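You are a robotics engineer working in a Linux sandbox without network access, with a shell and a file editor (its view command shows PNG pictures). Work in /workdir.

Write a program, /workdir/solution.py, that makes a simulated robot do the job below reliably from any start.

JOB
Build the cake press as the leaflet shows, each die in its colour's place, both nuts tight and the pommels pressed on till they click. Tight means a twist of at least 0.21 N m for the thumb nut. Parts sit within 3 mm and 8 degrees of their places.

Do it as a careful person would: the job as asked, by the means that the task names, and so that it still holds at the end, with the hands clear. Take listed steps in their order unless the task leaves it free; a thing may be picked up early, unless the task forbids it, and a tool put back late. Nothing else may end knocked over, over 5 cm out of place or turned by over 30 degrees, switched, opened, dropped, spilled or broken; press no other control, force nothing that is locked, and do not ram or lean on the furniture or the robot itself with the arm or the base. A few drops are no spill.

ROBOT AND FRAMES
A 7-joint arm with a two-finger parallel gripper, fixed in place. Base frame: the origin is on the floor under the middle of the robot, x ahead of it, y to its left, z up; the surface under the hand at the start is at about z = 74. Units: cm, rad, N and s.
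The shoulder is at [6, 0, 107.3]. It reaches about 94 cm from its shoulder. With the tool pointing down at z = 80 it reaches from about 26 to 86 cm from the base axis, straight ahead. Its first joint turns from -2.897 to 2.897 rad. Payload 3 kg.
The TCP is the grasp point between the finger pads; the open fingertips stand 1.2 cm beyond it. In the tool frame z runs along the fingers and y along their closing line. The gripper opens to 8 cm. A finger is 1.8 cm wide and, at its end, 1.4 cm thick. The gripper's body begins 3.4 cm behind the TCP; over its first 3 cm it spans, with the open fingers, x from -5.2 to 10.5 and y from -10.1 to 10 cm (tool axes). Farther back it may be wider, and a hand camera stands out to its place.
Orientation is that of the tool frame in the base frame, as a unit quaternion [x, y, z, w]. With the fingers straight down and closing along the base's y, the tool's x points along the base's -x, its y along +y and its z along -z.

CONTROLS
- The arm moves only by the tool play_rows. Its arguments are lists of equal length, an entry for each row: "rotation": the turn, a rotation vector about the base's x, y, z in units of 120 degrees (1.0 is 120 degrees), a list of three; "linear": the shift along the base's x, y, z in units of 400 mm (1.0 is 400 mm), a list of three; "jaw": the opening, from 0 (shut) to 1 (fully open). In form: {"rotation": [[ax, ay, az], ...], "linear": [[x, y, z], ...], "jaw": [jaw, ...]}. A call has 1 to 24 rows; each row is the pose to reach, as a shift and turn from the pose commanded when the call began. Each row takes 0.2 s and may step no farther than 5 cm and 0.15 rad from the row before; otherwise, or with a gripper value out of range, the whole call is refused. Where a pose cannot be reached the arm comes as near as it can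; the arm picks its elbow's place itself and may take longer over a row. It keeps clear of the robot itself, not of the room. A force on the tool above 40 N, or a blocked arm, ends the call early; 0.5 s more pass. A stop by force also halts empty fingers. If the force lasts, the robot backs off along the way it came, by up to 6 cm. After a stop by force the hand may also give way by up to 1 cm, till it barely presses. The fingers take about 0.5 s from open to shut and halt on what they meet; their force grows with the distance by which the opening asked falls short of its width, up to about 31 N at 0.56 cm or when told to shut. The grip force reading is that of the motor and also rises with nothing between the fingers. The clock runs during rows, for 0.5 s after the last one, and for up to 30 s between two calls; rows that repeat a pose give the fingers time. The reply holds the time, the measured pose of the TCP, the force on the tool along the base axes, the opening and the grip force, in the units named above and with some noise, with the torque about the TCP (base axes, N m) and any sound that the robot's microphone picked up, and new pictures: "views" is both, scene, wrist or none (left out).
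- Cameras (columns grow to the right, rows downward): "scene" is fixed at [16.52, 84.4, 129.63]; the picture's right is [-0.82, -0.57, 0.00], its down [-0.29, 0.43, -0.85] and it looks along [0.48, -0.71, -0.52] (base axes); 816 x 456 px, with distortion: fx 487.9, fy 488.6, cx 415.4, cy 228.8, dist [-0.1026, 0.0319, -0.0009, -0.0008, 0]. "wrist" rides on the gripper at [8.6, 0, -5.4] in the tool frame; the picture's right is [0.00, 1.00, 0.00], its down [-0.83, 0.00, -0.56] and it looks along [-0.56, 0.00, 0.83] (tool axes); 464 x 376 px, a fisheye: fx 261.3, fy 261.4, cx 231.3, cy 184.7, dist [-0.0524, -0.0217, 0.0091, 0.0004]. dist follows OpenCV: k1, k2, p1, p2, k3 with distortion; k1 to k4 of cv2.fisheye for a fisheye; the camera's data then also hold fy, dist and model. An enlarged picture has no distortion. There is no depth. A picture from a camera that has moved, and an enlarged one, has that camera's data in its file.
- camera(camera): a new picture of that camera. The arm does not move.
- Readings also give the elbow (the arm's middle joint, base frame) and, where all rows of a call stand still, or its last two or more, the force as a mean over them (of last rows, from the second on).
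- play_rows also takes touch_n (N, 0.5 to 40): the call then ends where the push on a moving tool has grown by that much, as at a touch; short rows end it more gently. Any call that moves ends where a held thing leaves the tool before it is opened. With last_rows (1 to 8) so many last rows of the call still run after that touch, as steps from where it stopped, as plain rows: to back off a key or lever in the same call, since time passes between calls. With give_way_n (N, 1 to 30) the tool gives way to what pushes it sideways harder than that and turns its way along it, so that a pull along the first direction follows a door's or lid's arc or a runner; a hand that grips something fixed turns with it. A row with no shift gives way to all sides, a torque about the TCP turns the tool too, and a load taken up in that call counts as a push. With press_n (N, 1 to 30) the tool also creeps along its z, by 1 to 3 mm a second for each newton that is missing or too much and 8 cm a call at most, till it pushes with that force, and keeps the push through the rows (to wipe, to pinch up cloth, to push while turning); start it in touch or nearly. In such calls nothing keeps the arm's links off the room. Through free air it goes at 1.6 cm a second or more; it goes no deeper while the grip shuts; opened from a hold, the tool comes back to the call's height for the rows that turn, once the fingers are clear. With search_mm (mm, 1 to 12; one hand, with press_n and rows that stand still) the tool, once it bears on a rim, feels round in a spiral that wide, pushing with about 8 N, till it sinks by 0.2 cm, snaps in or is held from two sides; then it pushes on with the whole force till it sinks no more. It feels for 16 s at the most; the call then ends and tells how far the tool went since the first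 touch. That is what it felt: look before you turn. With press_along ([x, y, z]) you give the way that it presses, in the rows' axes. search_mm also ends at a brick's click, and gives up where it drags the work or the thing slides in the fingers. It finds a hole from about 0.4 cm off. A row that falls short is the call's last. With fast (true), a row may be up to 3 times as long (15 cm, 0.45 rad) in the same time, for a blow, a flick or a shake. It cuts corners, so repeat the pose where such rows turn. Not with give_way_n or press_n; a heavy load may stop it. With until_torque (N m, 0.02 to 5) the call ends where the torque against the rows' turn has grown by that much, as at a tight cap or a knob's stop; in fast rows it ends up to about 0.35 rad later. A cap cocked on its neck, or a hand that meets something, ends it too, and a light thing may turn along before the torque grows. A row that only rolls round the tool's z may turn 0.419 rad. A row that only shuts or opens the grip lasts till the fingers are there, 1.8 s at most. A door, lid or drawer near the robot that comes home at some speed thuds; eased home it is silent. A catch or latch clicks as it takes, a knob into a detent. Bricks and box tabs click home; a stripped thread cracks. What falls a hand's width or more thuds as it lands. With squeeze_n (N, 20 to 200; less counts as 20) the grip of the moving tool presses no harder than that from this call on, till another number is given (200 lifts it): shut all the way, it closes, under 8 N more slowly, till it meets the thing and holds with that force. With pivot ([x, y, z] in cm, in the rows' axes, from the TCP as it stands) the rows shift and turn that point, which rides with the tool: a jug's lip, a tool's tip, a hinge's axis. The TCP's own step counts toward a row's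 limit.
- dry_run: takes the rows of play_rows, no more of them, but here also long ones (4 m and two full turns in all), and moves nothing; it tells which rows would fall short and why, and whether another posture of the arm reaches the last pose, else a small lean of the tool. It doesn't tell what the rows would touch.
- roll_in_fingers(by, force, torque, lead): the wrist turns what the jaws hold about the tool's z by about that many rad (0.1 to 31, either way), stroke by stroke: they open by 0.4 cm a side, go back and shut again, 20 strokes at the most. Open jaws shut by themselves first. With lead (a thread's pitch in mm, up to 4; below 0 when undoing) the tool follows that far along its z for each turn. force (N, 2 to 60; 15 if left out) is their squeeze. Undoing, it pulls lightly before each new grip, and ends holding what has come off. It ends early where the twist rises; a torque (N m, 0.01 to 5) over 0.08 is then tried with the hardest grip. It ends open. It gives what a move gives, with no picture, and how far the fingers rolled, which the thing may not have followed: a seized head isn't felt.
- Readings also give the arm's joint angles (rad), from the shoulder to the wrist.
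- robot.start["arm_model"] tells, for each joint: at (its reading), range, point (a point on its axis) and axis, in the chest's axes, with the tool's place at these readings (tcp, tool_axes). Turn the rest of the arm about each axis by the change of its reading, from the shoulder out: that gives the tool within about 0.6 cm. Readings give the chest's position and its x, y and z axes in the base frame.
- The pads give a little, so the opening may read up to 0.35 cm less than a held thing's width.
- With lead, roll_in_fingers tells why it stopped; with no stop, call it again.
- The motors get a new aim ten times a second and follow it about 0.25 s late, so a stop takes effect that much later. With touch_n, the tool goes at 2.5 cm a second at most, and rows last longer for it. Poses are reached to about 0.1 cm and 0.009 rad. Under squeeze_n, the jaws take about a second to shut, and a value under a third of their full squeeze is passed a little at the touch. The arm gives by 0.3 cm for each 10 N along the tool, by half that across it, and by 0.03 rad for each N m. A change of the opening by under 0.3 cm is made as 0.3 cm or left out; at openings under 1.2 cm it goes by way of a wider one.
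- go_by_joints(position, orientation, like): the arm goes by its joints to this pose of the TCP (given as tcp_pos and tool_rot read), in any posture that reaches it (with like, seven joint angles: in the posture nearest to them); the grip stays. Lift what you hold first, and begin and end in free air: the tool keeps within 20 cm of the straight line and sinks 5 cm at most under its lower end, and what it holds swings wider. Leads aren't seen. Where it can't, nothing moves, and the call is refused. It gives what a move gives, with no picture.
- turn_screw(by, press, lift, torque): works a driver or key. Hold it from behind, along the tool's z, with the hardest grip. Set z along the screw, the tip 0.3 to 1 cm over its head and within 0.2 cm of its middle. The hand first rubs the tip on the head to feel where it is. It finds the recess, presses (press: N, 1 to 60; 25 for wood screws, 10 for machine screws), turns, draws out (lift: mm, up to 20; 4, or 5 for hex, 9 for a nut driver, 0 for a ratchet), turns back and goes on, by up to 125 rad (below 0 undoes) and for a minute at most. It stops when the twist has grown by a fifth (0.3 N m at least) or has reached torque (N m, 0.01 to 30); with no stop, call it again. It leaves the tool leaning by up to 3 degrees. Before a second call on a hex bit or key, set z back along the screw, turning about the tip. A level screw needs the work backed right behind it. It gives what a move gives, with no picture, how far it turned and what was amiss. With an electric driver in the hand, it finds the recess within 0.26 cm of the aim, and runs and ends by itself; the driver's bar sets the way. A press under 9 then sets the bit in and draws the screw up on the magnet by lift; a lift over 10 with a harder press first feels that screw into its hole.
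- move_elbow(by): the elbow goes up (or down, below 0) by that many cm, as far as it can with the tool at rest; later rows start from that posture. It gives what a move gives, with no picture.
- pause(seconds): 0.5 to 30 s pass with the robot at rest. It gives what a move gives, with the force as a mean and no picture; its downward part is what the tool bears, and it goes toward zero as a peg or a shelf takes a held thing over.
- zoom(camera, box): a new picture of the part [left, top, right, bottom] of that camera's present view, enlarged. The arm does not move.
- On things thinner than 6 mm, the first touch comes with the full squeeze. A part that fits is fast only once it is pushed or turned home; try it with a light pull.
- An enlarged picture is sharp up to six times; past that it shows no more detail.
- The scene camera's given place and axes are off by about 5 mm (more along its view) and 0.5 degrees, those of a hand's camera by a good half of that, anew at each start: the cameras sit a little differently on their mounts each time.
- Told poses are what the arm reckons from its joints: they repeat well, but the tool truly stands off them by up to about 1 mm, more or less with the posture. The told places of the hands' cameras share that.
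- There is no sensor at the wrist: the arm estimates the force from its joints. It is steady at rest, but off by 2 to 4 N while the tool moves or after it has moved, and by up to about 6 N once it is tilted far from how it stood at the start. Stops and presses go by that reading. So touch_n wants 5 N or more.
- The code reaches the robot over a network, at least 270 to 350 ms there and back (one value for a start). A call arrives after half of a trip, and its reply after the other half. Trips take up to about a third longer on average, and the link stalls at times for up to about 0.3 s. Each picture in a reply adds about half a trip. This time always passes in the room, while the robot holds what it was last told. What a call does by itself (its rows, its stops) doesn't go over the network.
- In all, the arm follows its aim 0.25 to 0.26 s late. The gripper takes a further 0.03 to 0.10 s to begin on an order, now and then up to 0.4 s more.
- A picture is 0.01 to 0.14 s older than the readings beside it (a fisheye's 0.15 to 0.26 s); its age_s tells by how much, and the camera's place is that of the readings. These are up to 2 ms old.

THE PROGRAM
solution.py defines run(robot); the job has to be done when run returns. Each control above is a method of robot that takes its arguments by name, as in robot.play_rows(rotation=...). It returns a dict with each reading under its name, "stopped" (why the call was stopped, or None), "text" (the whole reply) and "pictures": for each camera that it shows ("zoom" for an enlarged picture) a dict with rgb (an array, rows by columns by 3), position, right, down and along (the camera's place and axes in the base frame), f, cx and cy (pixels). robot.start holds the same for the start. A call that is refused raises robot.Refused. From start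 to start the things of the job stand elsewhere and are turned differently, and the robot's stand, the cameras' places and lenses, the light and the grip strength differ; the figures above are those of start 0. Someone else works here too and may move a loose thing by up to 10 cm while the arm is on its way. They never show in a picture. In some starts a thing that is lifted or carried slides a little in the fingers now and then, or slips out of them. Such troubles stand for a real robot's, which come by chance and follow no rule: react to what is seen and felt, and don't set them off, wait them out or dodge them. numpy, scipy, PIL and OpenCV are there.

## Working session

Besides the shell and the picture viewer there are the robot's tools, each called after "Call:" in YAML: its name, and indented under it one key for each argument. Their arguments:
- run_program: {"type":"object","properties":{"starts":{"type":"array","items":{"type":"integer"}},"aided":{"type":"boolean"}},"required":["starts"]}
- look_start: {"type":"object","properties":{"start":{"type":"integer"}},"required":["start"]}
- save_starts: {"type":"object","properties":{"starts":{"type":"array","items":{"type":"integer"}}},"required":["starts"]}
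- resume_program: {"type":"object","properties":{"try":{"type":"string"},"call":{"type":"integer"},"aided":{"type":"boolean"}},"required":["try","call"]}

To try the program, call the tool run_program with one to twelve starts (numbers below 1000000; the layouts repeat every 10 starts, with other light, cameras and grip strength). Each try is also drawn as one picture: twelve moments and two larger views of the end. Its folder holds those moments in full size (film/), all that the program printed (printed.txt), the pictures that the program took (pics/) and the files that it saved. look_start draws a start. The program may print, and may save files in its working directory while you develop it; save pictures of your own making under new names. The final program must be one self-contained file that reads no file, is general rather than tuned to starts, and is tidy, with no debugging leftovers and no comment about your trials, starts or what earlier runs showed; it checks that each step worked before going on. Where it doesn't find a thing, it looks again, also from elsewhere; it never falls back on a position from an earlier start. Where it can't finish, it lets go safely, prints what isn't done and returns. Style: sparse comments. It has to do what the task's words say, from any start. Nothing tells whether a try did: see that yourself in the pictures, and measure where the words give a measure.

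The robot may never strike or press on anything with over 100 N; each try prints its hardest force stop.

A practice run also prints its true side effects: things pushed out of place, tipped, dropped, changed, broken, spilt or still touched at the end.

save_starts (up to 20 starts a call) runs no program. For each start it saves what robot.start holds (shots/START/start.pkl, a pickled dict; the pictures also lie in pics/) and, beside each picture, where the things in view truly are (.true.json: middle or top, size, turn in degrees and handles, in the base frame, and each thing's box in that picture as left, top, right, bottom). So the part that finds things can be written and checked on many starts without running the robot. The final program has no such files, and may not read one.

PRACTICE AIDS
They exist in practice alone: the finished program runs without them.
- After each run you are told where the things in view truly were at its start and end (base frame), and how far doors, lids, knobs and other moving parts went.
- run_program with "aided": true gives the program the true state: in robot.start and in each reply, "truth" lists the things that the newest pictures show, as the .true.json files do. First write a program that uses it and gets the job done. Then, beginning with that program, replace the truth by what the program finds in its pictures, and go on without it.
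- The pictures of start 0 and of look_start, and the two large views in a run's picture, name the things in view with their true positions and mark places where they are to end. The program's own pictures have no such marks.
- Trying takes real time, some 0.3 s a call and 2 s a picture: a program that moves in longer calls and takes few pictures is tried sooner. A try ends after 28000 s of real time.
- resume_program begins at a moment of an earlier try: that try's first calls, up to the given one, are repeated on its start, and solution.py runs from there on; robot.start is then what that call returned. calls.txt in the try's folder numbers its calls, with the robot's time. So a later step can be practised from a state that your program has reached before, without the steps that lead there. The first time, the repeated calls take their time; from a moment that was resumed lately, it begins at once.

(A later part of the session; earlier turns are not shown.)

```bash
cd /workdir; cat src/f_arm.py src/g_room.py
```

```text
class Arm:
    """Moves the hand. A stance is radius, bearing, height, twist against the bearing, and lean (x, y)."""
    UPPER_ARM, FOREARM, CRANK, OFFSET, FLANGE = 32.7, 39.3, 0.212, 8.8, 20.7
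    TWISTS = np.radians([-102, 192])

    def __init__(self, robot):
        self.robot, self.reading, self.jaw = robot, robot.start, 8.0
        self.aim, self.loaded, self.sounds, self.shunned = self.pose, False, '', []
        self.shoulder = np.add(robot.start['chest position'], robot.start['arm_model']['point'][1])

    @property
    def pose(self):
        return Pose(np.array(self.reading['tcp_pos'], float), Rotation.from_quat(self.reading['tool_rot']).as_matrix())

    @property
    def opening(self):
        return self.reading['opening']

    def bearing(self, point):
        return float(np.arctan2(point[1] - self.shoulder[1], point[0] - self.shoulder[0]))

    def stance(self, pose):
        lean, bearing = swing(-Z, pose.R[:, 2]), self.bearing(pose.p)
        twist = Pose(pose.p, turn(-lean) @ pose.R @ DOWN).yaw - bearing
        middle = self.TWISTS.mean()
        return np.array([apart(pose.p, self.shoulder), bearing, pose.p[2], middle + wrap(twist - middle), *lean[:2]])

    def posed(self, stance):
        radius, bearing, z, twist, *lean = stance
        return Pose(level(self.shoulder + radius * heading(bearing), z),
                    turn([*lean, 0]) @ turn((bearing + twist) * Z) @ DOWN)

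    def at(self, point, twist=0.0, lean=0.0):
        """The hand at a point; with a lean above 0 the fingers point away from the robot."""
        bearing = self.bearing(point)
        return self.posed([apart(point, self.shoulder), bearing, point[2], twist,
                           *lean * heading(bearing - np.pi / 2)[:2]])

    def posture(self, pose):
        """With the elbow up: the wrist's centre, the forearm's direction, the direction from the wrist to the
        tool's axis, and how much steeper than the forearm the tool points."""
        along = pose.R[:, 2]
        wrist = flange = pose.p - self.FLANGE * along
        for _ in range(4):
            line = wrist - self.shoulder
            span, ahead = np.linalg.norm(line), unit(level(line, 0))
            cosine = (span ** 2 + self.FOREARM ** 2 - self.UPPER_ARM ** 2) / (2 * span * self.FOREARM)
            slope = np.arcsin(line[2] / span) - np.arccos(min(cosine, 1)) - self.CRANK
            forearm = ahead * np.cos(slope) + Z * np.sin(slope)
            out = unit(forearm - (forearm @ along) * along)
            out *= np.copysign(1, out @ ahead)
            wrist = flange - self.OFFSET * out
        return wrist, forearm, out, np.arctan2(-along[2], along @ ahead) + slope

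    def limbs(self, pose):
        """The forearm's direction, the front ends of it and of the lobe on its left, and their thickness.
        A wrist that is nearly straight rolls to share the hand's twist; the elbow swings to share a sideways lean."""
        wrist, forearm, out, bend = self.posture(pose)
        along, ends = pose.R[:, 2], []
        for roll in (0, np.interp(bend, (0.15, 0.45, 0.6), (0.65, 0.4, 0)) * np.sign(0.8 - self.stance(pose)[3])):
            rolled = turn(roll * along) @ out
            ends += [wrist + self.OFFSET * (out - rolled) + left * np.cross(rolled, along) for left in (0, 7.5)]
        return forearm, np.array(ends), 5.8 + 7 * abs(along @ heading(self.bearing(pose.p) + np.pi / 2))

    def reaches(self, pose, spare=0.0):
        wrist, _, out, bend = self.posture(pose)
        x, y, _ = -out @ pose.R
        twists = np.array([self.stance(pose)[3], np.arctan2(y, x)])
        return (21.5 + spare < np.linalg.norm(wrist - self.shoulder) < 71.8 - spare
                and (np.abs(wrap(twists - self.TWISTS.mean())) < np.ptp(self.TWISTS) / 2).all()
                and (pose.R[2, 2] < -0.995 or bend > 0.15)
                and not any(np.less(pose.gap(bad), (1.5, 0.3)).all() for bad in self.shunned))

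    @contextmanager
    def trying(self, goal):
        """A pose on the way to which the arm is stopped is not chosen again."""
        try:
            yield
        except Stopped:
            self.shunned.append(goal)
            raise

    def ask(self, control, **arguments):
        try:
            return getattr(self.robot, control)(**arguments)
        except self.robot.Refused as refusal:
            raise Trouble(f'{control} was refused: {refusal}') from None

    def call(self, control, **arguments):
        self.reading = self.ask(control, **arguments)
        self.aim = self.pose
        self.sounds += str(self.reading.get('heard', ''))
        if self.loaded and (self.opening < 0.4 or 'left the tool' in str(self.reading['stopped'])):
            self.loaded = False
            raise Trouble('the part slipped out of the fingers')
        return self.reading['stopped']

    def play(self, poses, **options):
        """Runs through the poses, one a row. Returns why it was stopped, or None."""
        for first in range(0, len(poses), 24):
            rows, aim = poses[first:first + 24], self.aim
            stopped = self.call('play_rows', linear=[((row.p - aim.p) / 40).tolist() for row in rows],
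                                rotation=[(turn_of(row.R @ aim.R.T) / np.radians(120)).tolist() for row in rows],
                                jaw=[self.jaw / 8] * len(rows), **options)
            if stopped:
                return stopped
            if 'press_n' not in options:
                if np.greater(self.pose.gap(rows[-1]), (1.0, 0.07)).any():
                    return 'it fell short'
                # The joints move in small steps, so a reading only nudges the belief in what was commanded.
                self.aim = rows[-1].toward(self.pose, 0.25 if first + 24 >= len(poses) else 0)
        return None

    def follow(self, path, step=4.5, **options):
        """Goes along a path with a soft start and end, by at most step cm a row."""
        path = [self.aim, *path]
        marks = np.cumsum([0] + [max(np.divide(a.gap(b), (step, min(0.04 * step + 0.01, 0.135)))) + 1e-9
                                 for a, b in zip(path, path[1:])])
        count = int(np.ceil(marks[-1])) + (2 if step > 1 else 0)
        speeds = np.minimum(np.minimum(np.arange(count) + 1, count - np.arange(count)), 2 if step > 1 else 1)
        places = np.interp(np.cumsum(speeds) / speeds.sum() * marks[-1], marks, np.arange(len(path)))
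        legs = np.minimum(places.astype(int), len(path) - 2)
        return self.play([path[i].toward(path[i + 1], s - i) for i, s in zip(legs, places)], **options)

    def go(self, *path, step=4.5):
        stopped = self.follow(path, step)
        if stopped:
            raise Stopped(f'the arm was stopped: {stopped}')

    def creep(self, goal):
        """Goes slowly, and no further than to a touch."""
        if self.follow([goal], 0.5, touch_n=12):
            raise Stopped('the hand met something on its way')

    def grip(self, opening):
        self.jaw = float(np.clip(opening, 0, 8))
        self.play([self.aim] * 4)

    def raise_elbow(self):
        if abs(self.reading['joint angles'][2]) > 0.45:
            self.call('move_elbow', by=25)


def hand_boxes(opening):
    """Fingers, body, cable box, camera, its stalk and wrist, as (low, high) corners in the tool frame."""
    w = opening / 2
    fingers = [box for side in (1, -1) for box in (((-0.9, side * w, -0.6), (0.9, side * (w + 1.4), 1.2)),
                                                   ((-1.1, side * w, -3.4), (1.1, side * (w + 2.5), -0.6)))]
    return np.sort(fingers + [((-2.1, -10.3, -10.3), (2.1, 10.3, -3.3)), ((-5.3, -1.7, -10), (-2, 1.7, -4.2)),
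                              ((7, -1.3, -10), (10.9, 1.3, -4.3)), ((2, -1.3, -10), (7.5, 1.3, -6)),
                              ((-5, -5, -28), (5, 5, -10))], axis=1)


@dataclass(eq=False)
class Thing:
    kind: Kind
    pose: Pose
    fitted: bool = False
    stray: bool = False   # it may have fallen or been knocked, so it may lie any way up
    support: float = 1.0
    perched: bool = False  # it lies on other things

    @property
    def middle(self):
        return self.pose.out(self.kind.height / 2 * Z)

    @property
    def fallen(self):
        return self.pose.tilt > 0.3

    def outline(self):
        """Points all over it that the hand must keep off, in its own frame."""
        kind = self.kind
        if not kind.length:
            return kind.shape.rings()
        if kind is REST:
            battens = grid((X, 0.7, 0.7), (Y, 3.3, 0.55)) + kind.height * Z
            return np.vstack([battens - 11.25 * X, battens + 11.25 * X, grid((X, 10, 1), (Y, 0.8, 0.8)) + 0.3 * Z])
        top = grid((X, kind.length / 2, kind.length / 30), (Y, kind.width / 2, kind.width / 6)) + kind.height * Z
        if kind is STAND:
            pegs = grid((X, PITCH, PITCH)) + PEG.height * Z
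            return np.vstack([top, pegs, POST.rings() + SPAN * X, POST.rings() - SPAN * X])
        return np.vstack([top, top - kind.height * Z])

    def points(self):
        return self.pose.out(self.outline())

    def covers(self, points, margin):
        kind = self.kind
        if kind.length:
            local = np.abs(self.pose.into(points))
            return (local[..., 0] < kind.length / 2 + margin) & (local[..., 1] < kind.width / 2 + margin)
        reach = max(kind.shape.radius, kind.height / 2 * np.sin(self.pose.tilt))
        return np.linalg.norm((points - self.middle)[..., :2], axis=-1) < reach + margin


class Room:
    """What stands where: the parts, and whatever else hides the table's wood."""
    CELL = 0.5

    def __init__(self, arm, table):
        self.arm, self.table, self.things = arm, table, []
        reach = np.arange(-110, 110, self.CELL)
        self.cells = np.dstack([*np.meshgrid(reach, reach), np.zeros((len(reach),) * 2)]) + level(arm.shoulder, 0)
        self.seen, self.wood = np.zeros((2, *self.cells.shape[:2]), bool)
        self.clutter = self.card = np.zeros((0, 3))

    def learn(self, ground):
        self.seen |= ground.at(self.cells + self.table * Z, ground.inside) > 0.5
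        self.wood |= ground.at(self.cells + self.table * Z, ground.wood) > 0.5
        known = np.any([self.under(thing) for thing in self.things], 0)
        depth = ndimage.distance_transform_edt(self.seen & ~self.wood & ~known) * self.CELL
        depth = np.where(depth > 0.6, ndimage.maximum_filter(depth, 3), 0)
        depth[np.linalg.norm(self.cells - level(self.arm.shoulder, 0), axis=2) < 40] = 0
        cells, depth = self.cells[::3, ::3], ndimage.maximum_filter(depth, 2)[::3, ::3]
        self.clutter = (cells + (self.table + np.minimum(2.5 * depth, 26))[..., None] * Z)[depth > 0]

    def find_card(self):
        """The leaflet's card leans back from a straight gap in the wood."""
        def weights(u, v):
            along, ends = np.abs(v) < CARD_WIDTH / 2, np.abs(np.abs(v) - CARD_WIDTH / 2 - 1) < 1
            before, behind = np.abs(u + 1) < 1, np.abs(u - 1.5) < 1.5
            return (1, along & behind), (-0.5, ends & behind), (-0.5, along & before)

        known = np.any([thing.covers(self.cells + self.table * Z, 0) for thing in self.things], 0)
        gaps = np.where(self.seen & ~known, ~self.wood, 0.5)
        score, cell, yaw = best_patch(gaps, self.CELL, CARD_WIDTH / 2 + 3, np.radians(np.arange(-90, 91)), weights)
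        note('card', score, self.cells[cell], np.degrees(yaw))
        if score > 0.7:
            face = grid((X, CARD_HEIGHT / 2, CARD_HEIGHT / 24), (Y, CARD_WIDTH / 2, 1.5)) + CARD_HEIGHT / 2 * X
            self.card = Pose(level(self.cells[cell], self.table), turn(yaw * Z) @ turn(-CARD_SLOPE * Y)).out(face)

    def under(self, thing):
        return thing.covers(self.cells + self.table * Z, 1.5)

    def enter(self, thing):
        if thing and not any(np.linalg.norm(thing.middle - other.middle) < 1.5 for other in self.things):
            self.things.append(thing)

    def strike(self, thing):
        self.things = [other for other in self.things if other is not thing]
        self.wood |= self.under(thing)

    def loose(self, kind):
        return [thing for thing in self.things if thing.kind is kind and not thing.fitted]

    def lacks(self, kind):
        return sum(thing.kind is kind for thing in self.things) < kind.count

    def wooden(self, points, mask=None):
        cells = np.rint((points - self.cells[0, 0]) / self.CELL).astype(int).clip(0, len(self.cells) - 1)
        return (self.wood if mask is None else mask)[cells[..., 1], cells[..., 0]]

    def familiar(self, points):
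        """Whether points lie within reach, and on a wide stretch of wood or on a known thing."""
        mask = ndimage.binary_opening(np.any([self.wood, *map(self.under, self.things)], 0), iterations=2)
        return self.wooden(points, mask) & (np.linalg.norm((points - self.arm.shoulder)[..., :2], axis=-1) < 95)

    def perches(self, eye, place):
        """Where the line of sight to a place passes over the tops of things."""
        spots = {}
        for thing in self.things:
            top = thing.pose.p[2] + thing.kind.height
            spot = level(place + (eye - place) * (top - self.table) / (eye[2] - self.table - 1.3), top)
            if thing.kind is not PLUNGERS and thing.covers(spot, 2):
                spots[round((top - self.table) / 1.5)] = spot
        return list(spots.values())

    def sight_gap(self, eye, place):
        """By how much the line of sight to a place on the table clears the press."""
        points = self.obstacles([t for t in self.things if not t.fitted and t.kind is not STAND], False) - place
        way = unit(eye - place)
        return np.linalg.norm(np.cross(points[points[:, 2] > 3], way), axis=1).min()

    def open_table(self):
        """A function that tells how far points lie from all things and from the rim of the wood."""
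        rim = self.cells[ndimage.binary_dilation(self.wood) & ~self.wood]
        tree = cKDTree(np.vstack([rim, self.obstacles()])[:, :2])
        return lambda points: (tree.query(points[:, :2])[0] * self.wooden(points)).min()

    def obstacles(self, but=(), others=True):
        return np.vstack([thing.points() for thing in self.things if thing not in but] + [self.card, self.clutter] * others)

    @contextmanager
    def imagining(self, added, removed=()):
        things, self.things = self.things, [t for t in self.things if t not in removed] + added
        yield
        self.things = things

    def clearance(self, pose, boxes, points):
        """Distance from the hand, with all that lies behind it, and from the forearm to the points."""
        local = pose.into(points)
        local = local[(np.abs(local[:, :2]) < 24).all(1) & (local[:, 2] > -30)]
        outside = np.maximum(boxes[:, :1] - local, local - boxes[:, 1:])
        outside[..., 2] = local[:, 2] - boxes[:, 1:, 2]
        gaps = np.linalg.norm(np.maximum(outside, 0), axis=2) + np.minimum(outside.max(2), 0)
        forearm, ends, thick = self.arm.limbs(pose)
        away = points[points[:, 2] > ends[:, 2].min() - thick - 4] - ends[:, None]
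        away -= np.clip(away @ forearm, -25, 0)[..., None] * forearm
        return min(gaps.min(initial=20), np.linalg.norm(away, axis=2).min(initial=40) - thick)

    def best(self, choices, boxes, but=(), margin=0.15, spare=0.0, graze=0.0):
        """Of (pose, cost) choices, the one in reach that leaves the hand most room; None if none is safe."""
        known, hull, scored = self.obstacles(but, False), corners(boxes), []
        for pose, cost in choices:
            lowest = pose.out(hull)[:, 2].min()
            if lowest > self.table + 0.08 and self.arm.reaches(pose, spare):
                room = min(self.clearance(pose, boxes, known[known[:, 2] > lowest - 0.03]),
                           self.clearance(pose, boxes, self.card) + graze)
                if room > margin:
                    doubt = np.clip(self.clearance(pose, boxes, self.clutter), 0, 3)
                    scored.append((2 * np.sqrt(min(room, 1.8)) + np.sqrt(doubt) - cost, pose))
        return max(scored, key=lambda s: s[0])[1] if scored else None

    def lifted(self, pose, boxes, points, margin, floor=0.0):
        """The pose, raised until the boxes are margin from the points and floor above the table."""
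        pose = pose.moved(max(self.table + floor - pose.out(corners(boxes))[:, 2].min(), 0) * Z)
        points = points[np.linalg.norm((points - pose.p)[:, :2], axis=1) < 45]
        while pose.p[2] < self.table + 36 and self.clearance(pose, boxes, points) < margin:
            pose = pose.moved(Z)
        return pose

    def route(self, stops, boxes, points, margin, floor):
        """Poses from above the first stop to above the last that pass over everything."""
        stops, stances = [self.arm.stance(stop) for stop in stops], []
        for a, b in zip(stops, stops[1:]):
            change = np.abs(b - a) * [1, max(a[0], b[0]), 0, 14, 20, 20]
            stances += list(np.linspace(a, b, int(np.linalg.norm(change) / 2) + 1, endpoint=False))
        stances = np.array(stances + stops[-1:])
        for stance in stances:
            stance[2] = self.lifted(self.arm.posed(stance), boxes, points, margin, floor).p[2]
        heights, order = ndimage.maximum_filter1d(stances[:, 2], 3), np.arange(len(stances))
        stances[:, 2] = (heights - 1.5 * np.abs(order - order[:, None])).max(1)
        return [self.arm.posed(stance) for stance in stances]
```

```bash
cd /workdir; cat src/h_eye.py src/i_bench.py
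```

```text
class Eye:
    """The wrist camera."""
    WIDE = (110, 8, 354, 252)

    def __init__(self, arm):
        self.arm, picture = arm, arm.robot.start['pictures']['wrist']
        self.lens = np.array([[picture['f'], 0, picture['cx']], [0, picture['fy'], picture['cy']], [0, 0, 1]])
        self.distortion, self.size = np.array(picture['dist'], float), np.array(np.shape(picture['rgb'])[1::-1])
        told = self.told(picture)
        self.axes = arm.pose.R.T @ told.R
        self.mount = Pose(told.into(picture['position']))

    def told(self, picture):
        """The camera's told axes, set at the TCP."""
        axes = Rotation.from_matrix(np.array([picture['right'], picture['down'], picture['along']]).T)
        return Pose(self.arm.pose.p, axes.as_matrix())

    @property
    def in_tool(self):
        return Pose(np.zeros(3), self.axes) @ self.mount

    def look(self, points=None):
        """An enlarged picture of the points, or a wide one."""
        hand, box = self.arm.pose, self.WIDE
        if points is not None:
            rays = (hand @ self.in_tool).into(points)
            rays[:, 2] = np.maximum(rays[:, 2], 0.3 * np.linalg.norm(rays, axis=1))
            uv = cv2.fisheye.projectPoints(rays[None], np.zeros(3), np.zeros(3), self.lens, self.distortion)[0][0]
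            low, high = (np.clip(corner, 4, self.size - 4) for corner in (uv.min(0), uv.max(0)))
            half = np.clip((high - low).max() / 2, 36, 150)
            middle = np.clip((low + high) / 2, half, self.size - half)
            box = (*(middle - half), *(middle + half))
        picture = self.arm.ask('zoom', camera='wrist', box=[float(side) for side in box])['pictures']['zoom']
        boxes = hand_boxes(self.arm.opening)[:6] + [[-0.08], [0.08]]
        eye = self.in_tool.p

        def hidden(places):
            rays = hand.into(places) - eye
            cuts = (boxes[:, :, None] - eye) / np.where(np.abs(rays) < 1e-9, 1e-9, rays)
            enter, leave = cuts.min(1).max(-1), cuts.max(1).min(-1)
            return ((enter < np.minimum(leave, 1)) & (leave > 0)).any(0)

        return View(picture, self.told(picture) @ self.mount, hidden)

    def calibrate(self, sights, base):
        """Finds the camera's mount and the base's pose from (view, base as fitted in it) pairs."""
        cuts = []
        for view, pose in sights:
            points, normals = view.edges(BASE, pose)
            offsets, weights = view.offsets(points, normals, 2)
            good = (weights > 0.4) & (np.abs(offsets) < view.pixel(points))
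            planes = normals[good] @ view.pose.R
            marks = view.pose.into(points + normals * offsets[:, None])[good]
            cuts.append((view.pose, pose.into(points[good]), planes, (planes * marks).sum(1)))

        def poses(x):
            return Pose(x[:3], turn(x[3:6] / 20)), base.moved([x[6], x[7], 0], x[8] / 20 * Z)

        def misses(x):
            error, pose = poses(x)
            return np.concatenate([((camera @ error).into(pose.out(points)) * planes).sum(1) - depths
                                   for camera, points, planes, depths in cuts] + [0.05 * x])

        result = least_squares(misses, np.zeros(9), loss='soft_l1', f_scale=0.03)
        error, pose = poses(result.x)
        self.mount = self.mount @ error
        return pose, float(np.median(np.abs(result.fun)))


class Bench:
    """Gets about over the table and finds things on it."""

    def __init__(self, robot):
        self.arm = Arm(robot)
        self.eye = Eye(self.arm)
        self.room = Room(self.arm, 74.0)
        self.base = self.held = None
        self.surveyed = False

    def boxes(self):
        load = [(self.held.points().min(0), self.held.points().max(0))] if self.held else []
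        return np.array([*hand_boxes(max(self.arm.opening, self.arm.jaw)), *load])

    def travel(self, goal, via=()):
        """Goes over everything to the goal; what is left of the way down near things is felt."""
        limits = self.boxes(), self.room.obstacles(), 2.0, 5.0 if self.held else 11.3
        near = self.room.lifted(goal, *limits)
        self.arm.go(*self.room.route([self.arm.aim, *via, goal], *limits), near, step=3.0 if self.held else 4.5)
        if near.p[2] > goal.p[2] + 0.01:
            self.arm.creep(goal)

    def all_round(self, point):
        """Choices of the hand's turn at a point, the middling ones first."""
        return [(self.arm.at(point, twist), 0.1 * abs(twist - 0.3) + 0.2 * (twist > 2.9))
                for twist in np.radians(np.arange(-100, 191, 5))]

    def wide_view(self, pose):
        self.travel(pose)
        self.arm.raise_elbow()
        return Ground(self.eye.look(), self.room.table)

    def overview(self, radius, bearing):
        """A wide picture from high up, with the camera at this radius."""
        pose = self.arm.at(level(self.arm.shoulder + radius * heading(bearing), 0), lean=np.radians(-10))
        return self.wide_view(pose.moved(level(pose.p, self.room.table + 45) - pose.out(self.eye.in_tool.p)))

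    def look_over(self, place):
        """A wide picture of the table round a place, from a side on which the press does not hide it."""
        arm, room, place, hands = self.arm, self.room, level(place, self.room.table), []
        for twist in (0, np.pi / 2, -np.pi / 2, np.pi):
            spot = place + 9 * arm.at(place, twist).R[:, 0]
            radius = np.clip(apart(spot, arm.shoulder), 30, 72)
            spot = level(arm.shoulder + radius * heading(arm.bearing(spot)), room.table + 27)
            hands.append(room.lifted(arm.at(spot, twist), self.boxes(), room.obstacles(), 3))
        return self.wide_view(max(hands, key=lambda hand: min(room.sight_gap(hand.out(self.eye.in_tool.p), place), 2.5)))

    def tour(self, shift=0.0):
        """The places from which overviews show the whole table."""
        middle = self.arm.bearing(self.base.pose.p) + shift
        return [(radius, middle + np.radians(angle))
                for radius, angles in ((27, (-50, 0, 50)), (58, (56, 28, 0, -28, -56))) for angle in angles]

    def find_base(self):
        start, best = np.clip(self.arm.bearing(self.arm.pose.p), -0.9, 0.9) * 0.6, (0.0, None)
        self.arm.go(self.arm.pose.moved(max(self.room.table + 38 - self.arm.pose.p[2], 0) * Z))
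        for radius, step in itertools.product((50, 30), (0, -1, 1, -2, 2, -3, 3)):
            ground = self.overview(radius, start + 0.5 * step * (1 if start > 0 else -1))
            best = max(best, ground.slab(STAND), key=lambda found: found[0])
            if best[0] > 0.75:
                break
        if best[0] < 0.5:
            raise Trouble('the base was not found')
        self.base = Thing(STAND, best[1])
        self.room.things = [self.base]

    def see_base(self, shape, pose, reach, spin):
        view = self.eye.look(Thing(STAND, pose).points())
        return view, *search(view, shape, pose.spun(spin, 0.012), [1, 1, 0.5, 0.01, 0.01, 0.03],
                             [(X, reach), (Y, reach)], 0.15)

    def gauge(self):
        """Finds the base, feels how high it is, and calibrates the camera on it."""
        self.find_base()
        arm, base = self.arm, self.base
        self.travel(arm.at(base.pose.p - 4 * heading(arm.bearing(base.pose.p)) + 32 * Z))
        sights = [self.see_base(BASE, base.pose.moved(0, spin * Z), 1.5, 0.048) for spin in (0, np.pi)]
        view, pose, support = max(sights, key=lambda sight: sight[2])
        if support < 0.4:
            raise Trouble('the base does not look as the leaflet shows it')
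        margins = view.sample(view.rgb, pose.out([grid((X, 3, 1)) + y * Y for y in (-3.8, 3.8)]))
        base.pose = Pose(pose.p, turn((pose.yaw + np.pi * np.argmax(margins.mean(1) @ [1, 0, -1])) * Z))
        base.pose.p[2] = self.feel(base.pose.out([0, 2.5, 0]))
        self.room.table = base.pose.p[2] - BASE_THICK
        sights = []
        for twist, along, height in ((-90, 0, 19), (-45, 6, 28), (0, -9, 19), (0, 9, 19), (0, 0, 32),
                                     (45, -6, 28), (90, 0, 19), (135, 6, 24), (180, -6, 19)):
            goal = arm.at(base.pose.out([along, 0, height]), np.radians(twist))
            goal = goal.moved(3 * goal.R[:, 0])
            if arm.reaches(goal, 1):
                self.travel(goal)
                view, pose, support = self.see_base(BASE, base.pose, 0.9, 0.012)
                sights += [(view, pose)] * (support > 0.45)
        if len(sights) < 5:
            raise Trouble('the camera could not be calibrated')
        base.pose, miss = self.eye.calibrate(sights, base.pose)
        note('calibrated', len(sights), miss, self.eye.in_tool.p, np.degrees(turn_of(self.eye.mount.R)), base.pose.p, np.degrees(base.pose.yaw))

    def feel(self, point):
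        """Touches a level face with the shut fingertips and returns its height."""
        arm = self.arm
        goal = self.room.best(self.all_round(point + 1.4 * Z), hand_boxes(0))
        if not goal:
            raise Trouble('the base is out of reach')
        arm.grip(0)
        self.travel(goal.moved(1.4 * Z))
        touched = arm.follow([goal.moved(-2.3 * Z)], 0.08, touch_n=5)
        height = arm.pose.p[2] - 1.2
        note('feel', touched, arm.pose.p, arm.reading['wrist_force'], point)
        arm.go(goal.moved(4 * Z))
        arm.jaw = 8.0
        if not touched:
            raise Trouble('the base was not felt where it was seen')
        return height

    def measure_base(self, pose, reach, spin):
        """The base's pose near a guess, from a picture of each of its sides; None if it is not there."""
        height, views = pose.p[2], []
        for twist, leeway in ((0, (reach, spin)), (np.pi, (0.45, 0.012))):
            goal = self.arm.at(pose.p + 26 * Z, twist)
            self.travel(goal.moved(3 * goal.R[:, 0]))
            view, pose, _ = self.see_base(BASE_RIM, pose, *leeway)
            pose = Pose(level(pose.p, height), turn(pose.yaw * Z))
            views.append(view)
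        pose, support = fit(views, BASE_RIM, pose, [1, 1, 0, 0, 0, 0.03])
        note('base support', support)
        return pose if support > 0.45 else None

    def follow_base(self):
        """Finds the base anew, in case it has been shifted with what is on it."""
        arm, old = self.arm, self.base.pose
        pose = self.measure_base(old, 0.45, 0.012)
        if not pose:
            _, guess = self.overview(apart(old.p, arm.shoulder) - 4, arm.bearing(old.p)).slab(STAND)
            if apart(guess.p, old.p) < 15:
                spin = wrap(guess.yaw - old.yaw, np.pi)
                pose = self.measure_base(old.moved(level(guess.p - old.p, 0), spin * Z), 1.8, 0.06)
        if not pose:
            raise Trouble('the base was not found again')
        note('base again', pose.p - old.p, np.degrees(pose.yaw - old.yaw))
        if np.greater(pose.gap(old), (0.08, 0.006)).any():
            for thing in self.room.things:
                if thing.fitted or thing is self.base:
                    thing.pose = pose @ old.inverse() @ thing.pose

    def inspect(self, kinds, place, least=0.45):
        """Looks closely at a place on the table and returns the part that is there, or None.
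        At first all parts stand upright; one that turns up later may lie any way up, and on other things."""
        stray = self.surveyed
        reach = max(1.5, kinds[0].height / 3) if stray else 0.9
        extent = np.vstack([ball(place + k.height / 2 * Z, 0.9 + k.shape.radius) for k in kinds]
                           + [ball(place + k.height * Z, 1.4) for k in kinds]
                           + [ball(place + Z, reach + max(k.shape.radius, k.height / 2)) for k in kinds if stray])
        view, fits = self.eye.look(extent), []
        for spot in [place, *self.room.perches(view.pose.p, place)] if stray else [place]:
            perched = spot is not place
            if perched and max(thing.support for _, thing in fits) > 0.8:
                break
            for kind in kinds:
                for tilt in (*kind.rests, *(20, 160) * perched) if stray else (0,):
                    count = int(14 * max(kind.shape.radius, kind.height / 2)) + 6 if tilt % 180 else 1
                    poses = [kind.resting(spot, turn(2 * np.pi * i / count * Z) @ turn(np.radians(tilt) * Y))
                             for i in range(count)]
                    spread = LOOSE if perched else [1, 1, 0.08, 0, 0, 0.2 * (count > 1)]
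                    pose, support = search(view, kind.shape, poses, spread, [(X, reach), (Y, reach)], reach / 9)
                    doubt = 0.55 if perched else 1 if self.base.covers(pose.p, -0.5) else 0.45
                    evidence = (support - doubt) * len(view.edges(kind.shape, pose)[0])
                    fits.append((evidence, Thing(kind, pose, stray=stray, support=support, perched=perched)))
        note('inspect', place, [(t.kind.name, round(np.degrees(t.pose.tilt)), round(t.support, 2), round(e), *['^', t.pose.p] * t.perched) for e, t in sorted(fits, key=lambda f: -f[0])[:3]])
        evidence, thing = max(fits, key=lambda f: f[0])
        return thing if thing.support > max(least, 0.65 * thing.perched) and evidence > 15 else None

    def sight(self, thing, reach):
        """Fits a loose part anew in a close picture."""
        kind, pose, axes = thing.kind, thing.pose, [(X, reach), (Y, reach)]
        view = self.eye.look(np.vstack([thing.points() + shift for shift in ball(0 * Z, reach + 0.3)]))
        if not kind.length:
            lying = 0.3 < pose.tilt < 2.9
            spread = LOOSE if thing.perched else [1, 1, 0.02 if thing.fallen else 0.1, 0, 0, 0.2 * lying]
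            return search(view, kind.shape, pose.spun(0.3 * lying, 0.1), spread, axes, 0.07)
        spread = [1, 1, 0.3, 0.1 * thing.perched, 0.05 * thing.perched, 0.04]
        found = search(view, kind.shape, pose.spun(0.048, 0.012), spread, axes, 0.12, pose.R)
        if found[1] < 0.8:
            # After a fall it may lie higher or lower, with an end or a side on something.
            ray = (view.pose.p - pose.p) / (view.pose.p - pose.p)[2]
            poses = [pose.moved(rise * ray, spin) for rise in (-1.2, -0.6, 0, 0.7, 1.5, 2.5, 3.5, 5, 6.5)
                     for spin in grid((pose.R[:, 0], 0.25, 0.25), (pose.R[:, 1], 0.06 + max(rise, 0) / 20, 0.06),
                                      (Z, 0.06, 0.03))]
            other = search(view, kind.shape, poses, LOOSE, axes, 0.26, pose.R)
            if other[1] > found[1] + 0.03:
                found, thing.perched = other, True
        return found

    def take_stock(self, ground):
        """Brings the room up to date with a wide picture."""
        room, sightings, tried = self.room, ground.rounds(), []
        for kind in filter(room.lacks, (PLATE, BAR)):
            score, pose = ground.slab(kind)
            thing = Thing(kind, pose, support=float(score > 0.72))
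            if self.surveyed and score > 0.4:
                thing.pose, thing.support = self.sight(thing, 1.3)
                note('slab', kind.name, score, thing.support, thing.pose, thing.perched)
            room.things += [thing] * (thing.support > 0.6)
        for thing in [t for t in room.things if self.surveyed and t.kind in ROUND and not t.fitted and not t.stray]:
            there = any(kind is thing.kind and apart(place, thing.pose.p) < 1 for _, kind, place in sightings)
            if not there and ground.view.shows(thing.points(), 12).all():
                room.strike(thing)
                room.enter(self.inspect([thing.kind], thing.pose.p))
        for score, _, place in sightings:
            if score < 0.52 or any(t.covers(place, 0.3) for t in room.things) or any(apart(place, p) < 2 for p in tried):
                continue
            tried.append(place)
            kinds = list(dict.fromkeys(k for s, k, p in sightings if apart(p, place) < 1.2 and s > score - 0.15))
            if not self.surveyed or room.wooden(place):
                room.enter(self.inspect(kinds, place))
            elif any(map(room.lacks, kinds)):
                room.enter(self.inspect(kinds, place, 0.7))
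        for kind in filter(room.lacks, ROUND if self.surveyed else ()):
            for place in self.suspects(ground, kind):
                if room.lacks(kind):
                    room.enter(self.inspect([kind], place, 0.55))
        room.learn(ground)

    def suspects(self, ground, kind):
        """Places in a wide picture where a missing part may lie, the ones nearest to its middle first."""
        room, eye, places = self.room, ground.view.pose.p, []
        circles = [place for rise in (1.2, 2.4) for score, _, place in ground.rounds([kind], rise)
                   if score > 0.5 and room.familiar(place) and room.perches(eye, place)]
        known = [ground.foot(ground.drawn(t.pose.out(kind.face[1] * Z)), kind.face[1]) for t in room.things if t.kind is kind]
        for place in ground.patches(kind, room.familiar(ground.points), room.things) + circles:
            places += [place] * all(apart(place, other) > 1.2 for other in places + known)
        return sorted(places, key=lambda place: apart(place, ground.middle))[:8]

    def survey(self):
        """Looks over the whole table, a second time if a part is lacking, and keeps the best finds of each kind."""
        room = self.room
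        for shift in (0, 0.25):
            for stop in self.tour(shift) if any(map(room.lacks, (*ROUND, PLATE, BAR))) else ():
                self.take_stock(self.overview(*stop))
        for kind in ROUND:
            for thing in sorted(room.loose(kind), key=lambda t: -t.support)[kind.count:]:
                note('pruned', kind.name, thing.pose.p, thing.support)
                room.things.remove(thing)
        room.find_card()
        self.surveyed = True
```

```bash
cd /workdir; cat src/j_handle.py
```

```text
class Handler(Bench):
    """Picks parts up, stands them upright and sets them down."""
    # How far the hand can lean next to the table, with its camera or with its cable box downward.
    LEANS = {1: np.radians(29), -1: np.radians(49)}

    def __init__(self, robot):
        super().__init__(robot)
        self.kept_clear = []

    def refind(self, thing):
        """Looks over the place where a part was last seen, and returns it as it lies now."""
        room, place = self.room, level(thing.middle, self.room.table)
        ground = self.look_over(place)
        if thing.kind.length or thing.stray:
            room.strike(thing)
        if thing.stray:
            room.enter(self.inspect([thing.kind], ground.foot(ground.drawn(thing.middle), 1.3)))
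        self.take_stock(ground)
        if not room.loose(thing.kind):
            raise Trouble(f'the {thing.kind.name} is no longer where it was seen')
        return min(room.loose(thing.kind), key=lambda t: apart(t.middle, place))

    def hunt(self, kind):
        """Looks over the table, the nearest places first, until a loose part of this kind shows."""
        arm = self.arm
        here = arm.pose.out(self.eye.in_tool.p) - arm.shoulder
        for stop in sorted(self.tour() + self.tour(0.25), key=lambda s: apart((s[0] + 10) * heading(s[1]), here)):
            self.take_stock(self.overview(*stop))
            if self.room.loose(kind):
                return
        raise Trouble(f'no {kind.name} was found')

    def gape(self, kind, way=None):
        return 8.0 if way == self.pinches else kind.width + {PLUNGERS: 3.2, TUBES: 2.0}.get(kind, 1.5)

    # Each of these gives sets of (pose, cost) choices, the better sets first.

    def grasps(self, thing):
        """Choices that hold a part in line with the fingers."""
        if thing.kind.length:
            return self.grasps_across(thing)
        return self.fallen_grasps(thing) if thing.fallen else self.grasps_round(thing.pose.p, thing.kind.tips)

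    def grasps_across(self, thing):
        arm, tips = self.arm, thing.kind.tips
        outward = heading(arm.bearing(thing.pose.p) - np.pi / 2)
        for rise, along, lean in itertools.product((0, 0.3), (0, 3.9, -3.9), (0, 0.06, -0.06)):
            hands = [(thing.pose @ Pose(along * X + (tips + 1.2 + rise) * Z, turn(spin * Z) @ DOWN))
                     .moved(0, lean * outward) for spin in (0, np.pi)]
            yield [(hand, 0.1 * abs(arm.stance(hand)[3] - 0.3)) for hand in hands]

    def grasps_round(self, foot, tips):
        upright = self.all_round(foot + (tips + 1.2) * Z)
        yield upright
        for short, lean in itertools.product((0, 0.5), (0.14, 0.26, 0.38, 0.48, 0.65)):
            point = foot + max(tips + 0.9, 0.2 + 1.2 * np.cos(lean) + 0.9 * np.sin(lean)) * Z
            yield [(Pose(point - side * short * hand.R[:, 0], hand.R @ turn(side * lean * Y)), cost - side * 0.7 * lean)
                   for hand, cost in upright for side in (1, -1)]

    def fallen_grasps(self, thing):
        """Choices that lean toward the part's top end, so that the hand can turn it upright."""
        tilt, axis, choices = thing.pose.tilt, thing.pose.R[:, 2], []
        waist = thing.pose.out(thing.kind.waist * Z)
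        bearings = np.radians(np.arange(0, 360, 15)) if tilt > 2.9 else [np.arctan2(axis[1], axis[0])]
        for bearing, (side, most) in itertools.product(bearings, self.LEANS.items()):
            wanted = most * min(tilt / sum(self.LEANS.values()), 1)
            for lean in np.linspace(0, wanted, 7):
                R = turn((bearing + np.pi * (side > 0)) * Z) @ DOWN @ turn(-side * lean * Y)
                height = max(waist[2], self.room.table + 0.15 + 1.2 * np.cos(lean) + 0.9 * np.sin(lean))
                choices.append((Pose(level(waist, height), R), 12 * (wanted - lean)))
        yield choices

    def rough_grasps(self, thing):
        """Choices that take a fallen part askew or endways; a plunger by its stem or by the rim of its foot."""
        kind, axis, floor = thing.kind, thing.pose.R[:, 2], thing.points()[:, 2].min()
        holds = [(kind.height / 2, max(thing.middle[2] - floor - 1.2, 0.35))] * 2
        holds = ((4.0, 0.35), (0.45, 3.0)) if kind is PLUNGERS else holds
        for sets in zip(*(self.grasps_round(level(thing.pose.out(at * Z), floor), tips) for at, tips in holds)):
            yield [(hand, cost + abs(self.skew(thing, hand))) for endways, choices in enumerate(sets)
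                   for hand, cost in choices if (abs(hand.R[:, 1] @ axis) > 0.7) == endways]

    def pinches(self, thing):
        """Choices that catch a far part with the corners of the pads, shorter and shorter of its middle.
        The wide open hand may stand to one side: the shutting fingers then push the part over."""
        kind, outward = thing.kind, heading(self.arm.bearing(thing.middle))
        height = thing.middle[2] - self.room.table if thing.fallen else max(kind.face[1], kind.tips + 0.9) - 0.3
        play = max(3.75 - np.abs((thing.points() - thing.middle) @ np.cross(Z, outward)).max(), 0)
        for short in np.arange(-0.8, 0.25 * kind.width, 0.1):
            corner = level(thing.middle, self.room.table + max(height, 1.4)) - short * outward
            yield [(self.arm.at(corner, np.pi, lean).moved(0, spin * Z) @ Pose(np.array([-0.9, side * play, -1.2])),
                    lean + abs(spin) + 0.3 * abs(side))
                   for lean in (0.6, 0.68, 0.76) for spin in (0, -0.05, 0.05, -0.15, 0.15) for side in np.linspace(-1, 1, 5)]

    def skew(self, thing, hand):
        """By how much the shutting fingers will turn a fallen part."""
        x, y, _ = thing.pose.R[:, 2]
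        return wrap(hand.yaw - np.arctan2(y, x), np.pi / 2) * (np.hypot(x, y) > 0.3)

    def grasp_for(self, thing, way=None, margin=0.15):
        room, boxes = self.room, hand_boxes(self.gape(thing.kind, way))
        for spare, graze in ((0, 0), (0, 1.3)) if way == self.pinches else ((0.4, 0), (0, 0)):
            for choices in (way or self.grasps)(thing):
                grasp = room.best(choices, boxes, [thing], margin, spare, graze)
                if grasp:
                    return grasp
        return None

    def retreat(self, thing, hand):
        """How far the hand has to draw back for the fingertips to be clear of a part."""
        if hand.R[2, 2] > -0.9 or thing.fallen:
            return 3.0
        return thing.kind.height - thing.kind.tips

    def grasp(self, thing, way=None):
        """Shuts the fingers on a part; returns the hand's pose."""
        arm, kind = self.arm, thing.kind
        arm.jaw = self.gape(kind, way)
        for rise, reach in ((9, 1.3), (1.2, 0.5)) if kind.length else ((1.2, 0.9),):
            grasp = self.grasp_for(thing, way)
            if not grasp:
                arm.shunned.clear()
                raise Trouble(f'the hand cannot get at the {kind.name}')
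            back = Pose(-(self.retreat(thing, grasp) + rise) * Z)
            with arm.trying(grasp):
                self.travel(grasp @ back)
            pose, support = self.sight(thing, reach)
            note('sight', kind.name, support, pose.p - thing.pose.p, np.degrees(turn_of(pose.R @ thing.pose.R.T)), np.degrees(arm.stance(grasp)[3:]))
            if support < 0.5:
                thing.stray = not kind.length
                raise Trouble(f'the {kind.name} is no longer where it was seen')
            moved = pose @ thing.pose.inverse() @ grasp
            grasp, thing.pose = Pose(moved.p, grasp.R if way else moved.R), pose
        with arm.trying(grasp):
            arm.go(grasp @ back, step=1)
            arm.creep(grasp)
        arm.grip(0)
        note('grip', arm.opening, arm.reading['grasp_force'])
        return grasp

    def draw_near(self, thing):
        """Slides a part that is too far out to be lifted toward the robot."""
        arm, grasp = self.arm, self.grasp(thing, self.pinches)
        boxes, others, thing.stray = hand_boxes(arm.opening), self.room.obstacles([thing], False), True
        aside = -grasp.into(thing.middle)[1] * grasp.R[:, 1]
        shifts = np.outer((5, 3.5, 2), aside / 8 - heading(arm.bearing(grasp.p)))
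        shift = next((s for s in shifts if self.room.clearance(grasp.moved(s), boxes, others) > 0.3), shifts[-1])
        arm.go(grasp.moved(shift + 0.2 * Z), step=0.3)
        note('drawn', arm.opening, arm.pose.p)
        if arm.opening > 0.4:
            thing.pose = thing.pose.moved(shift + aside)
        arm.grip(self.gape(thing.kind))
        arm.creep(arm.aim @ Pose(-3.5 * Z))

    def lift(self, thing, inside, caught):
        arm, room, kind = self.arm, self.room, thing.kind
        if not caught:
            thing.stray = not kind.length
            arm.grip(self.gape(kind))
            raise Trouble(f'the grasp missed the {kind.name}')
        self.held, arm.loaded = Thing(kind, inside, stray=thing.stray), True
        room.strike(thing)
        if kind is PLATE and room.lacks(REST) and abs(thing.pose.p[2] - room.table - REST.height) < 0.3:
            room.things.append(Thing(REST, thing.pose.moved(-REST.height * Z)))
        arm.creep(arm.aim.moved(1.5 * Z))

    def pick(self, thing):
        arm, kind = self.arm, thing.kind
        self.grasp(thing)
        inside = arm.pose.inverse() @ thing.pose
        self.lift(thing, inside.moved(-inside.out(kind.waist * Z)[1] * Y), -0.4 < arm.opening - kind.width < 0.2)
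        self.check_hold()

    def move_out(self, thing):
        """Takes a fallen part anyhow, and lays it where the hand can take it well."""
        hand = self.grasp(thing, self.rough_grasps)
        inside = hand.moved(0, -self.skew(thing, hand) * Z).inverse() @ thing.pose
        self.lift(thing, inside, self.arm.opening > 0.4)
        return self.park([((hand @ inside).R,) * 2])

    def check_hold(self, strict=True, also=()):
        """Measures how the part sits in the fingers; returns the picture, which also shows the given points."""
        held, kind, hand = self.held, self.held.kind, self.arm.pose
        points, (x, y, z) = held.points(), hand.R.T
        view = self.eye.look(np.vstack([*(hand.out(points + shift) for shift in ball(0 * Z, 0.5)), *also]))
        spread = [0.3, 0.1, 0.3, 0.01, 0.06, 0.02 * bool(kind.length)]
        pose, support = search(view, kind.shape, [hand @ held.pose], spread, [(x, 0.5), (z, 0.5)], 0.06, hand.R)
        if support < 0.65:
            poses = [tipped @ held.pose for tipped in hand.spun(0.5, 0.04 if kind.length else 0.1, y)]
            slid = search(view, kind.shape, poses, spread, [(x, 1.5), (z, 1.5)], 0.1, hand.R)
            pose, support = slid if slid[1] > support + 0.08 else (pose, support)
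        inside = hand.inverse() @ pose
        note('hold', kind.name, support, inside.p, inside.p - held.pose.p, np.degrees(turn_of(inside.R @ held.pose.R.T)), self.arm.opening)
        if support > 0.4 and self.arm.opening > kind.width - 0.5:
            held.pose = inside
        elif strict:
            raise Trouble(f'the {kind.name} does not sit right in the fingers')
        return view

    def holds_well(self):
        """Whether the part stands in line with the fingers and about where they took it."""
        pose, kind = self.held.pose, self.held.kind
        x, _, z = pose.into(0 * Z)
        return pose.R[2, 2] < -0.998 and abs(x) < 0.8 and -0.3 < z - kind.tips - 1.2 < 0.6

    def holding(self, pose):
        """The hand's pose that puts the held part at this pose."""
        return pose @ self.held.pose.inverse()

    def let_go(self, fitted):
        arm, held = self.arm, self.held
        thing = Thing(held.kind, arm.pose @ held.pose, fitted)
        self.held, arm.loaded = None, False
        self.room.things.append(thing)
        arm.grip(min(arm.opening + 1.2, 8))
        arm.creep(arm.aim @ Pose(-(self.retreat(thing, arm.aim) + 0.8) * Z))
        return thing

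    def ways_down(self):
        """The held part's turn as it can be set down, and as it will then come to rest; the most upright first."""
        held, kind, hand = self.held, self.held.kind, self.arm.pose
        upright = turn(np.arctan2(-hand.R[0, 1], hand.R[1, 1]) * Z) @ DOWN
        hull, ways = corners(hand_boxes(self.arm.opening)), []
        for lean in np.radians(np.arange(-75, 75.1, 0.5)):
            pose = kind.resting(0 * Z, upright @ turn(lean * Y) @ held.pose.R)
            rest = min(np.radians(kind.rests), key=lambda tilt: abs(tilt - pose.tilt))
            if abs(pose.tilt - rest) < 0.28 and self.holding(pose).out(hull)[:, 2].min() > 0.1:
                side = unit(np.cross(Z, pose.R[:, 2]))
                ways.append((rest, abs(pose.tilt - rest), pose.R, turn((rest - pose.tilt) * side) @ pose.R))
        ways.sort(key=lambda way: way[:2])
        return [way[2:] for _, same in itertools.groupby(ways, lambda way: way[0]) for way in list(same)[:36:9]]

    def place_for(self, R, settled):
        """A free place for the held part, turned by R, from which the hand can take it well in its turn."""
        arm, room, kind = self.arm, self.room, self.held.kind
        here, free, choices = level((arm.pose @ self.held.pose).p, room.table), room.open_table(), []
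        outline = self.held.outline()[::3] @ R.T if kind.length else np.zeros((1, 3))
        plain = self.holding(Pose(here, R)).R[2, 2] < -0.99 and settled[2, 2] > 0.99
        spins = (0, -0.2, 0.2, -0.5, 0.5) if kind.length else (0,) if plain else np.arange(-5, 7) * np.pi / 6
        for place in here + grid((X, 45, 1.5), (Y, 45, 1.5)):
            for spin in spins if 33 < apart(place, arm.shoulder) < 75 else ():
                spun = turn((arm.bearing(place) - arm.bearing(here) + spin) * Z)
                gap = free(place + outline @ spun.T) - (0 if kind.length else kind.shape.radius)
                if gap > 1.5:
                    choices.append((0.1 * apart(place, here) + abs(spin) / 2 - min(gap, 5 if plain else 11), place, spun))
        choices = sorted(choices, key=lambda choice: choice[0])
        boxes = hand_boxes(self.gape(kind))
        with room.imagining(self.press_before(kind)):
            for margin in (1.5, 0.3):
                usable = ((place, spun) for _, place, spun in choices[:2000]
                          if room.best([(self.holding(kind.resting(place, spun @ R)), 0)], boxes, (), margin, 2 * margin))
                for place, spun in itertools.islice(usable, 80):
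                    thing = Thing(kind, kind.resting(place, spun @ settled))
                    if (room.best([choice for choice in next(self.grasps(thing)) if choice[1] < 1], boxes, (), margin)
                            and all(room.clearance(g, hand_boxes(8), thing.points()) > 1 for g in self.kept_clear)):
                        return kind.resting(place, spun @ R), thing
        return None

    def press_before(self, kind):
        return []

    def park(self, ways=None):
        """Sets the held part down on a free place, as nearly upright as the hand can turn it."""
        arm, room = self.arm, self.room
        found = next(filter(None, (self.place_for(*way) for way in ways or self.ways_down())), None)
        if not found:
            raise Trouble(f'there is no free place for the {self.held.kind.name}')
        pose, settled = found
        settled.stray = not settled.kind.length and (self.held.stray or pose.tilt > 0.1)
        hand = self.holding(pose)
        note('park', pose.p, np.degrees(pose.tilt), np.degrees(settled.pose.tilt), np.degrees(arm.stance(hand)[3:]))
        with arm.trying(hand):
            self.travel(hand.moved(1.5 * Z))
        self.check_hold(strict=False)
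        arm.follow([hand.moved(-2.4 * Z)], 0.16, touch_n=5)
        note('set down', (arm.pose @ self.held.pose).p - pose.p, arm.reading['stopped'], arm.reading['joint angles'])
        thing = self.let_go(False)
        thing.pose, thing.stray = settled.pose.moved(level(thing.pose.p - pose.p, 0)), settled.stray
        return thing

    def clear_way(self, thing):
        """Moves aside the loose parts that keep the hand from a part, and returns that as it lies now."""
        room, thing = self.room, self.refind(thing)
        if not self.grasp_for(thing):
            others = [t for t in room.things if t is not thing and not t.fitted and t.kind not in (STAND, REST)]
            with room.imagining([], others):
                self.kept_clear = list(filter(None, [self.grasp_for(thing)]))
            for grasp, other in itertools.product(self.kept_clear, others):
                if room.clearance(grasp, hand_boxes(self.gape(thing.kind)), other.points()) < 0.4 and self.grasp_for(other):
                    note('clear way', other.kind.name, other.pose.p)
                    self.take(other)
                    self.park()
            self.kept_clear, thing = [], self.refind(thing)
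        return thing

    def take(self, thing):
        thing = self.clear_way(thing)
        if not self.grasp_for(thing) and not thing.kind.length:
            if thing.fallen and self.grasp_for(thing, self.rough_grasps):
                thing = self.move_out(thing)
            elif apart(thing.middle, self.arm.shoulder) > 82:
                self.draw_near(thing)
            thing = self.clear_way(thing)
        self.pick(thing)

    def fetch(self, kind):
        """Ends with a part of this kind held well."""
        for _ in range(6):
            if not self.room.loose(kind):
                self.hunt(kind)
            self.take(min(self.room.loose(kind), key=lambda t: (
                not self.grasp_for(t), t.fallen, apart(t.middle, self.base.pose.p))))
            if self.holds_well():
                return
            self.park()
        raise Trouble(f'the {kind.name} could not be stood upright')
```

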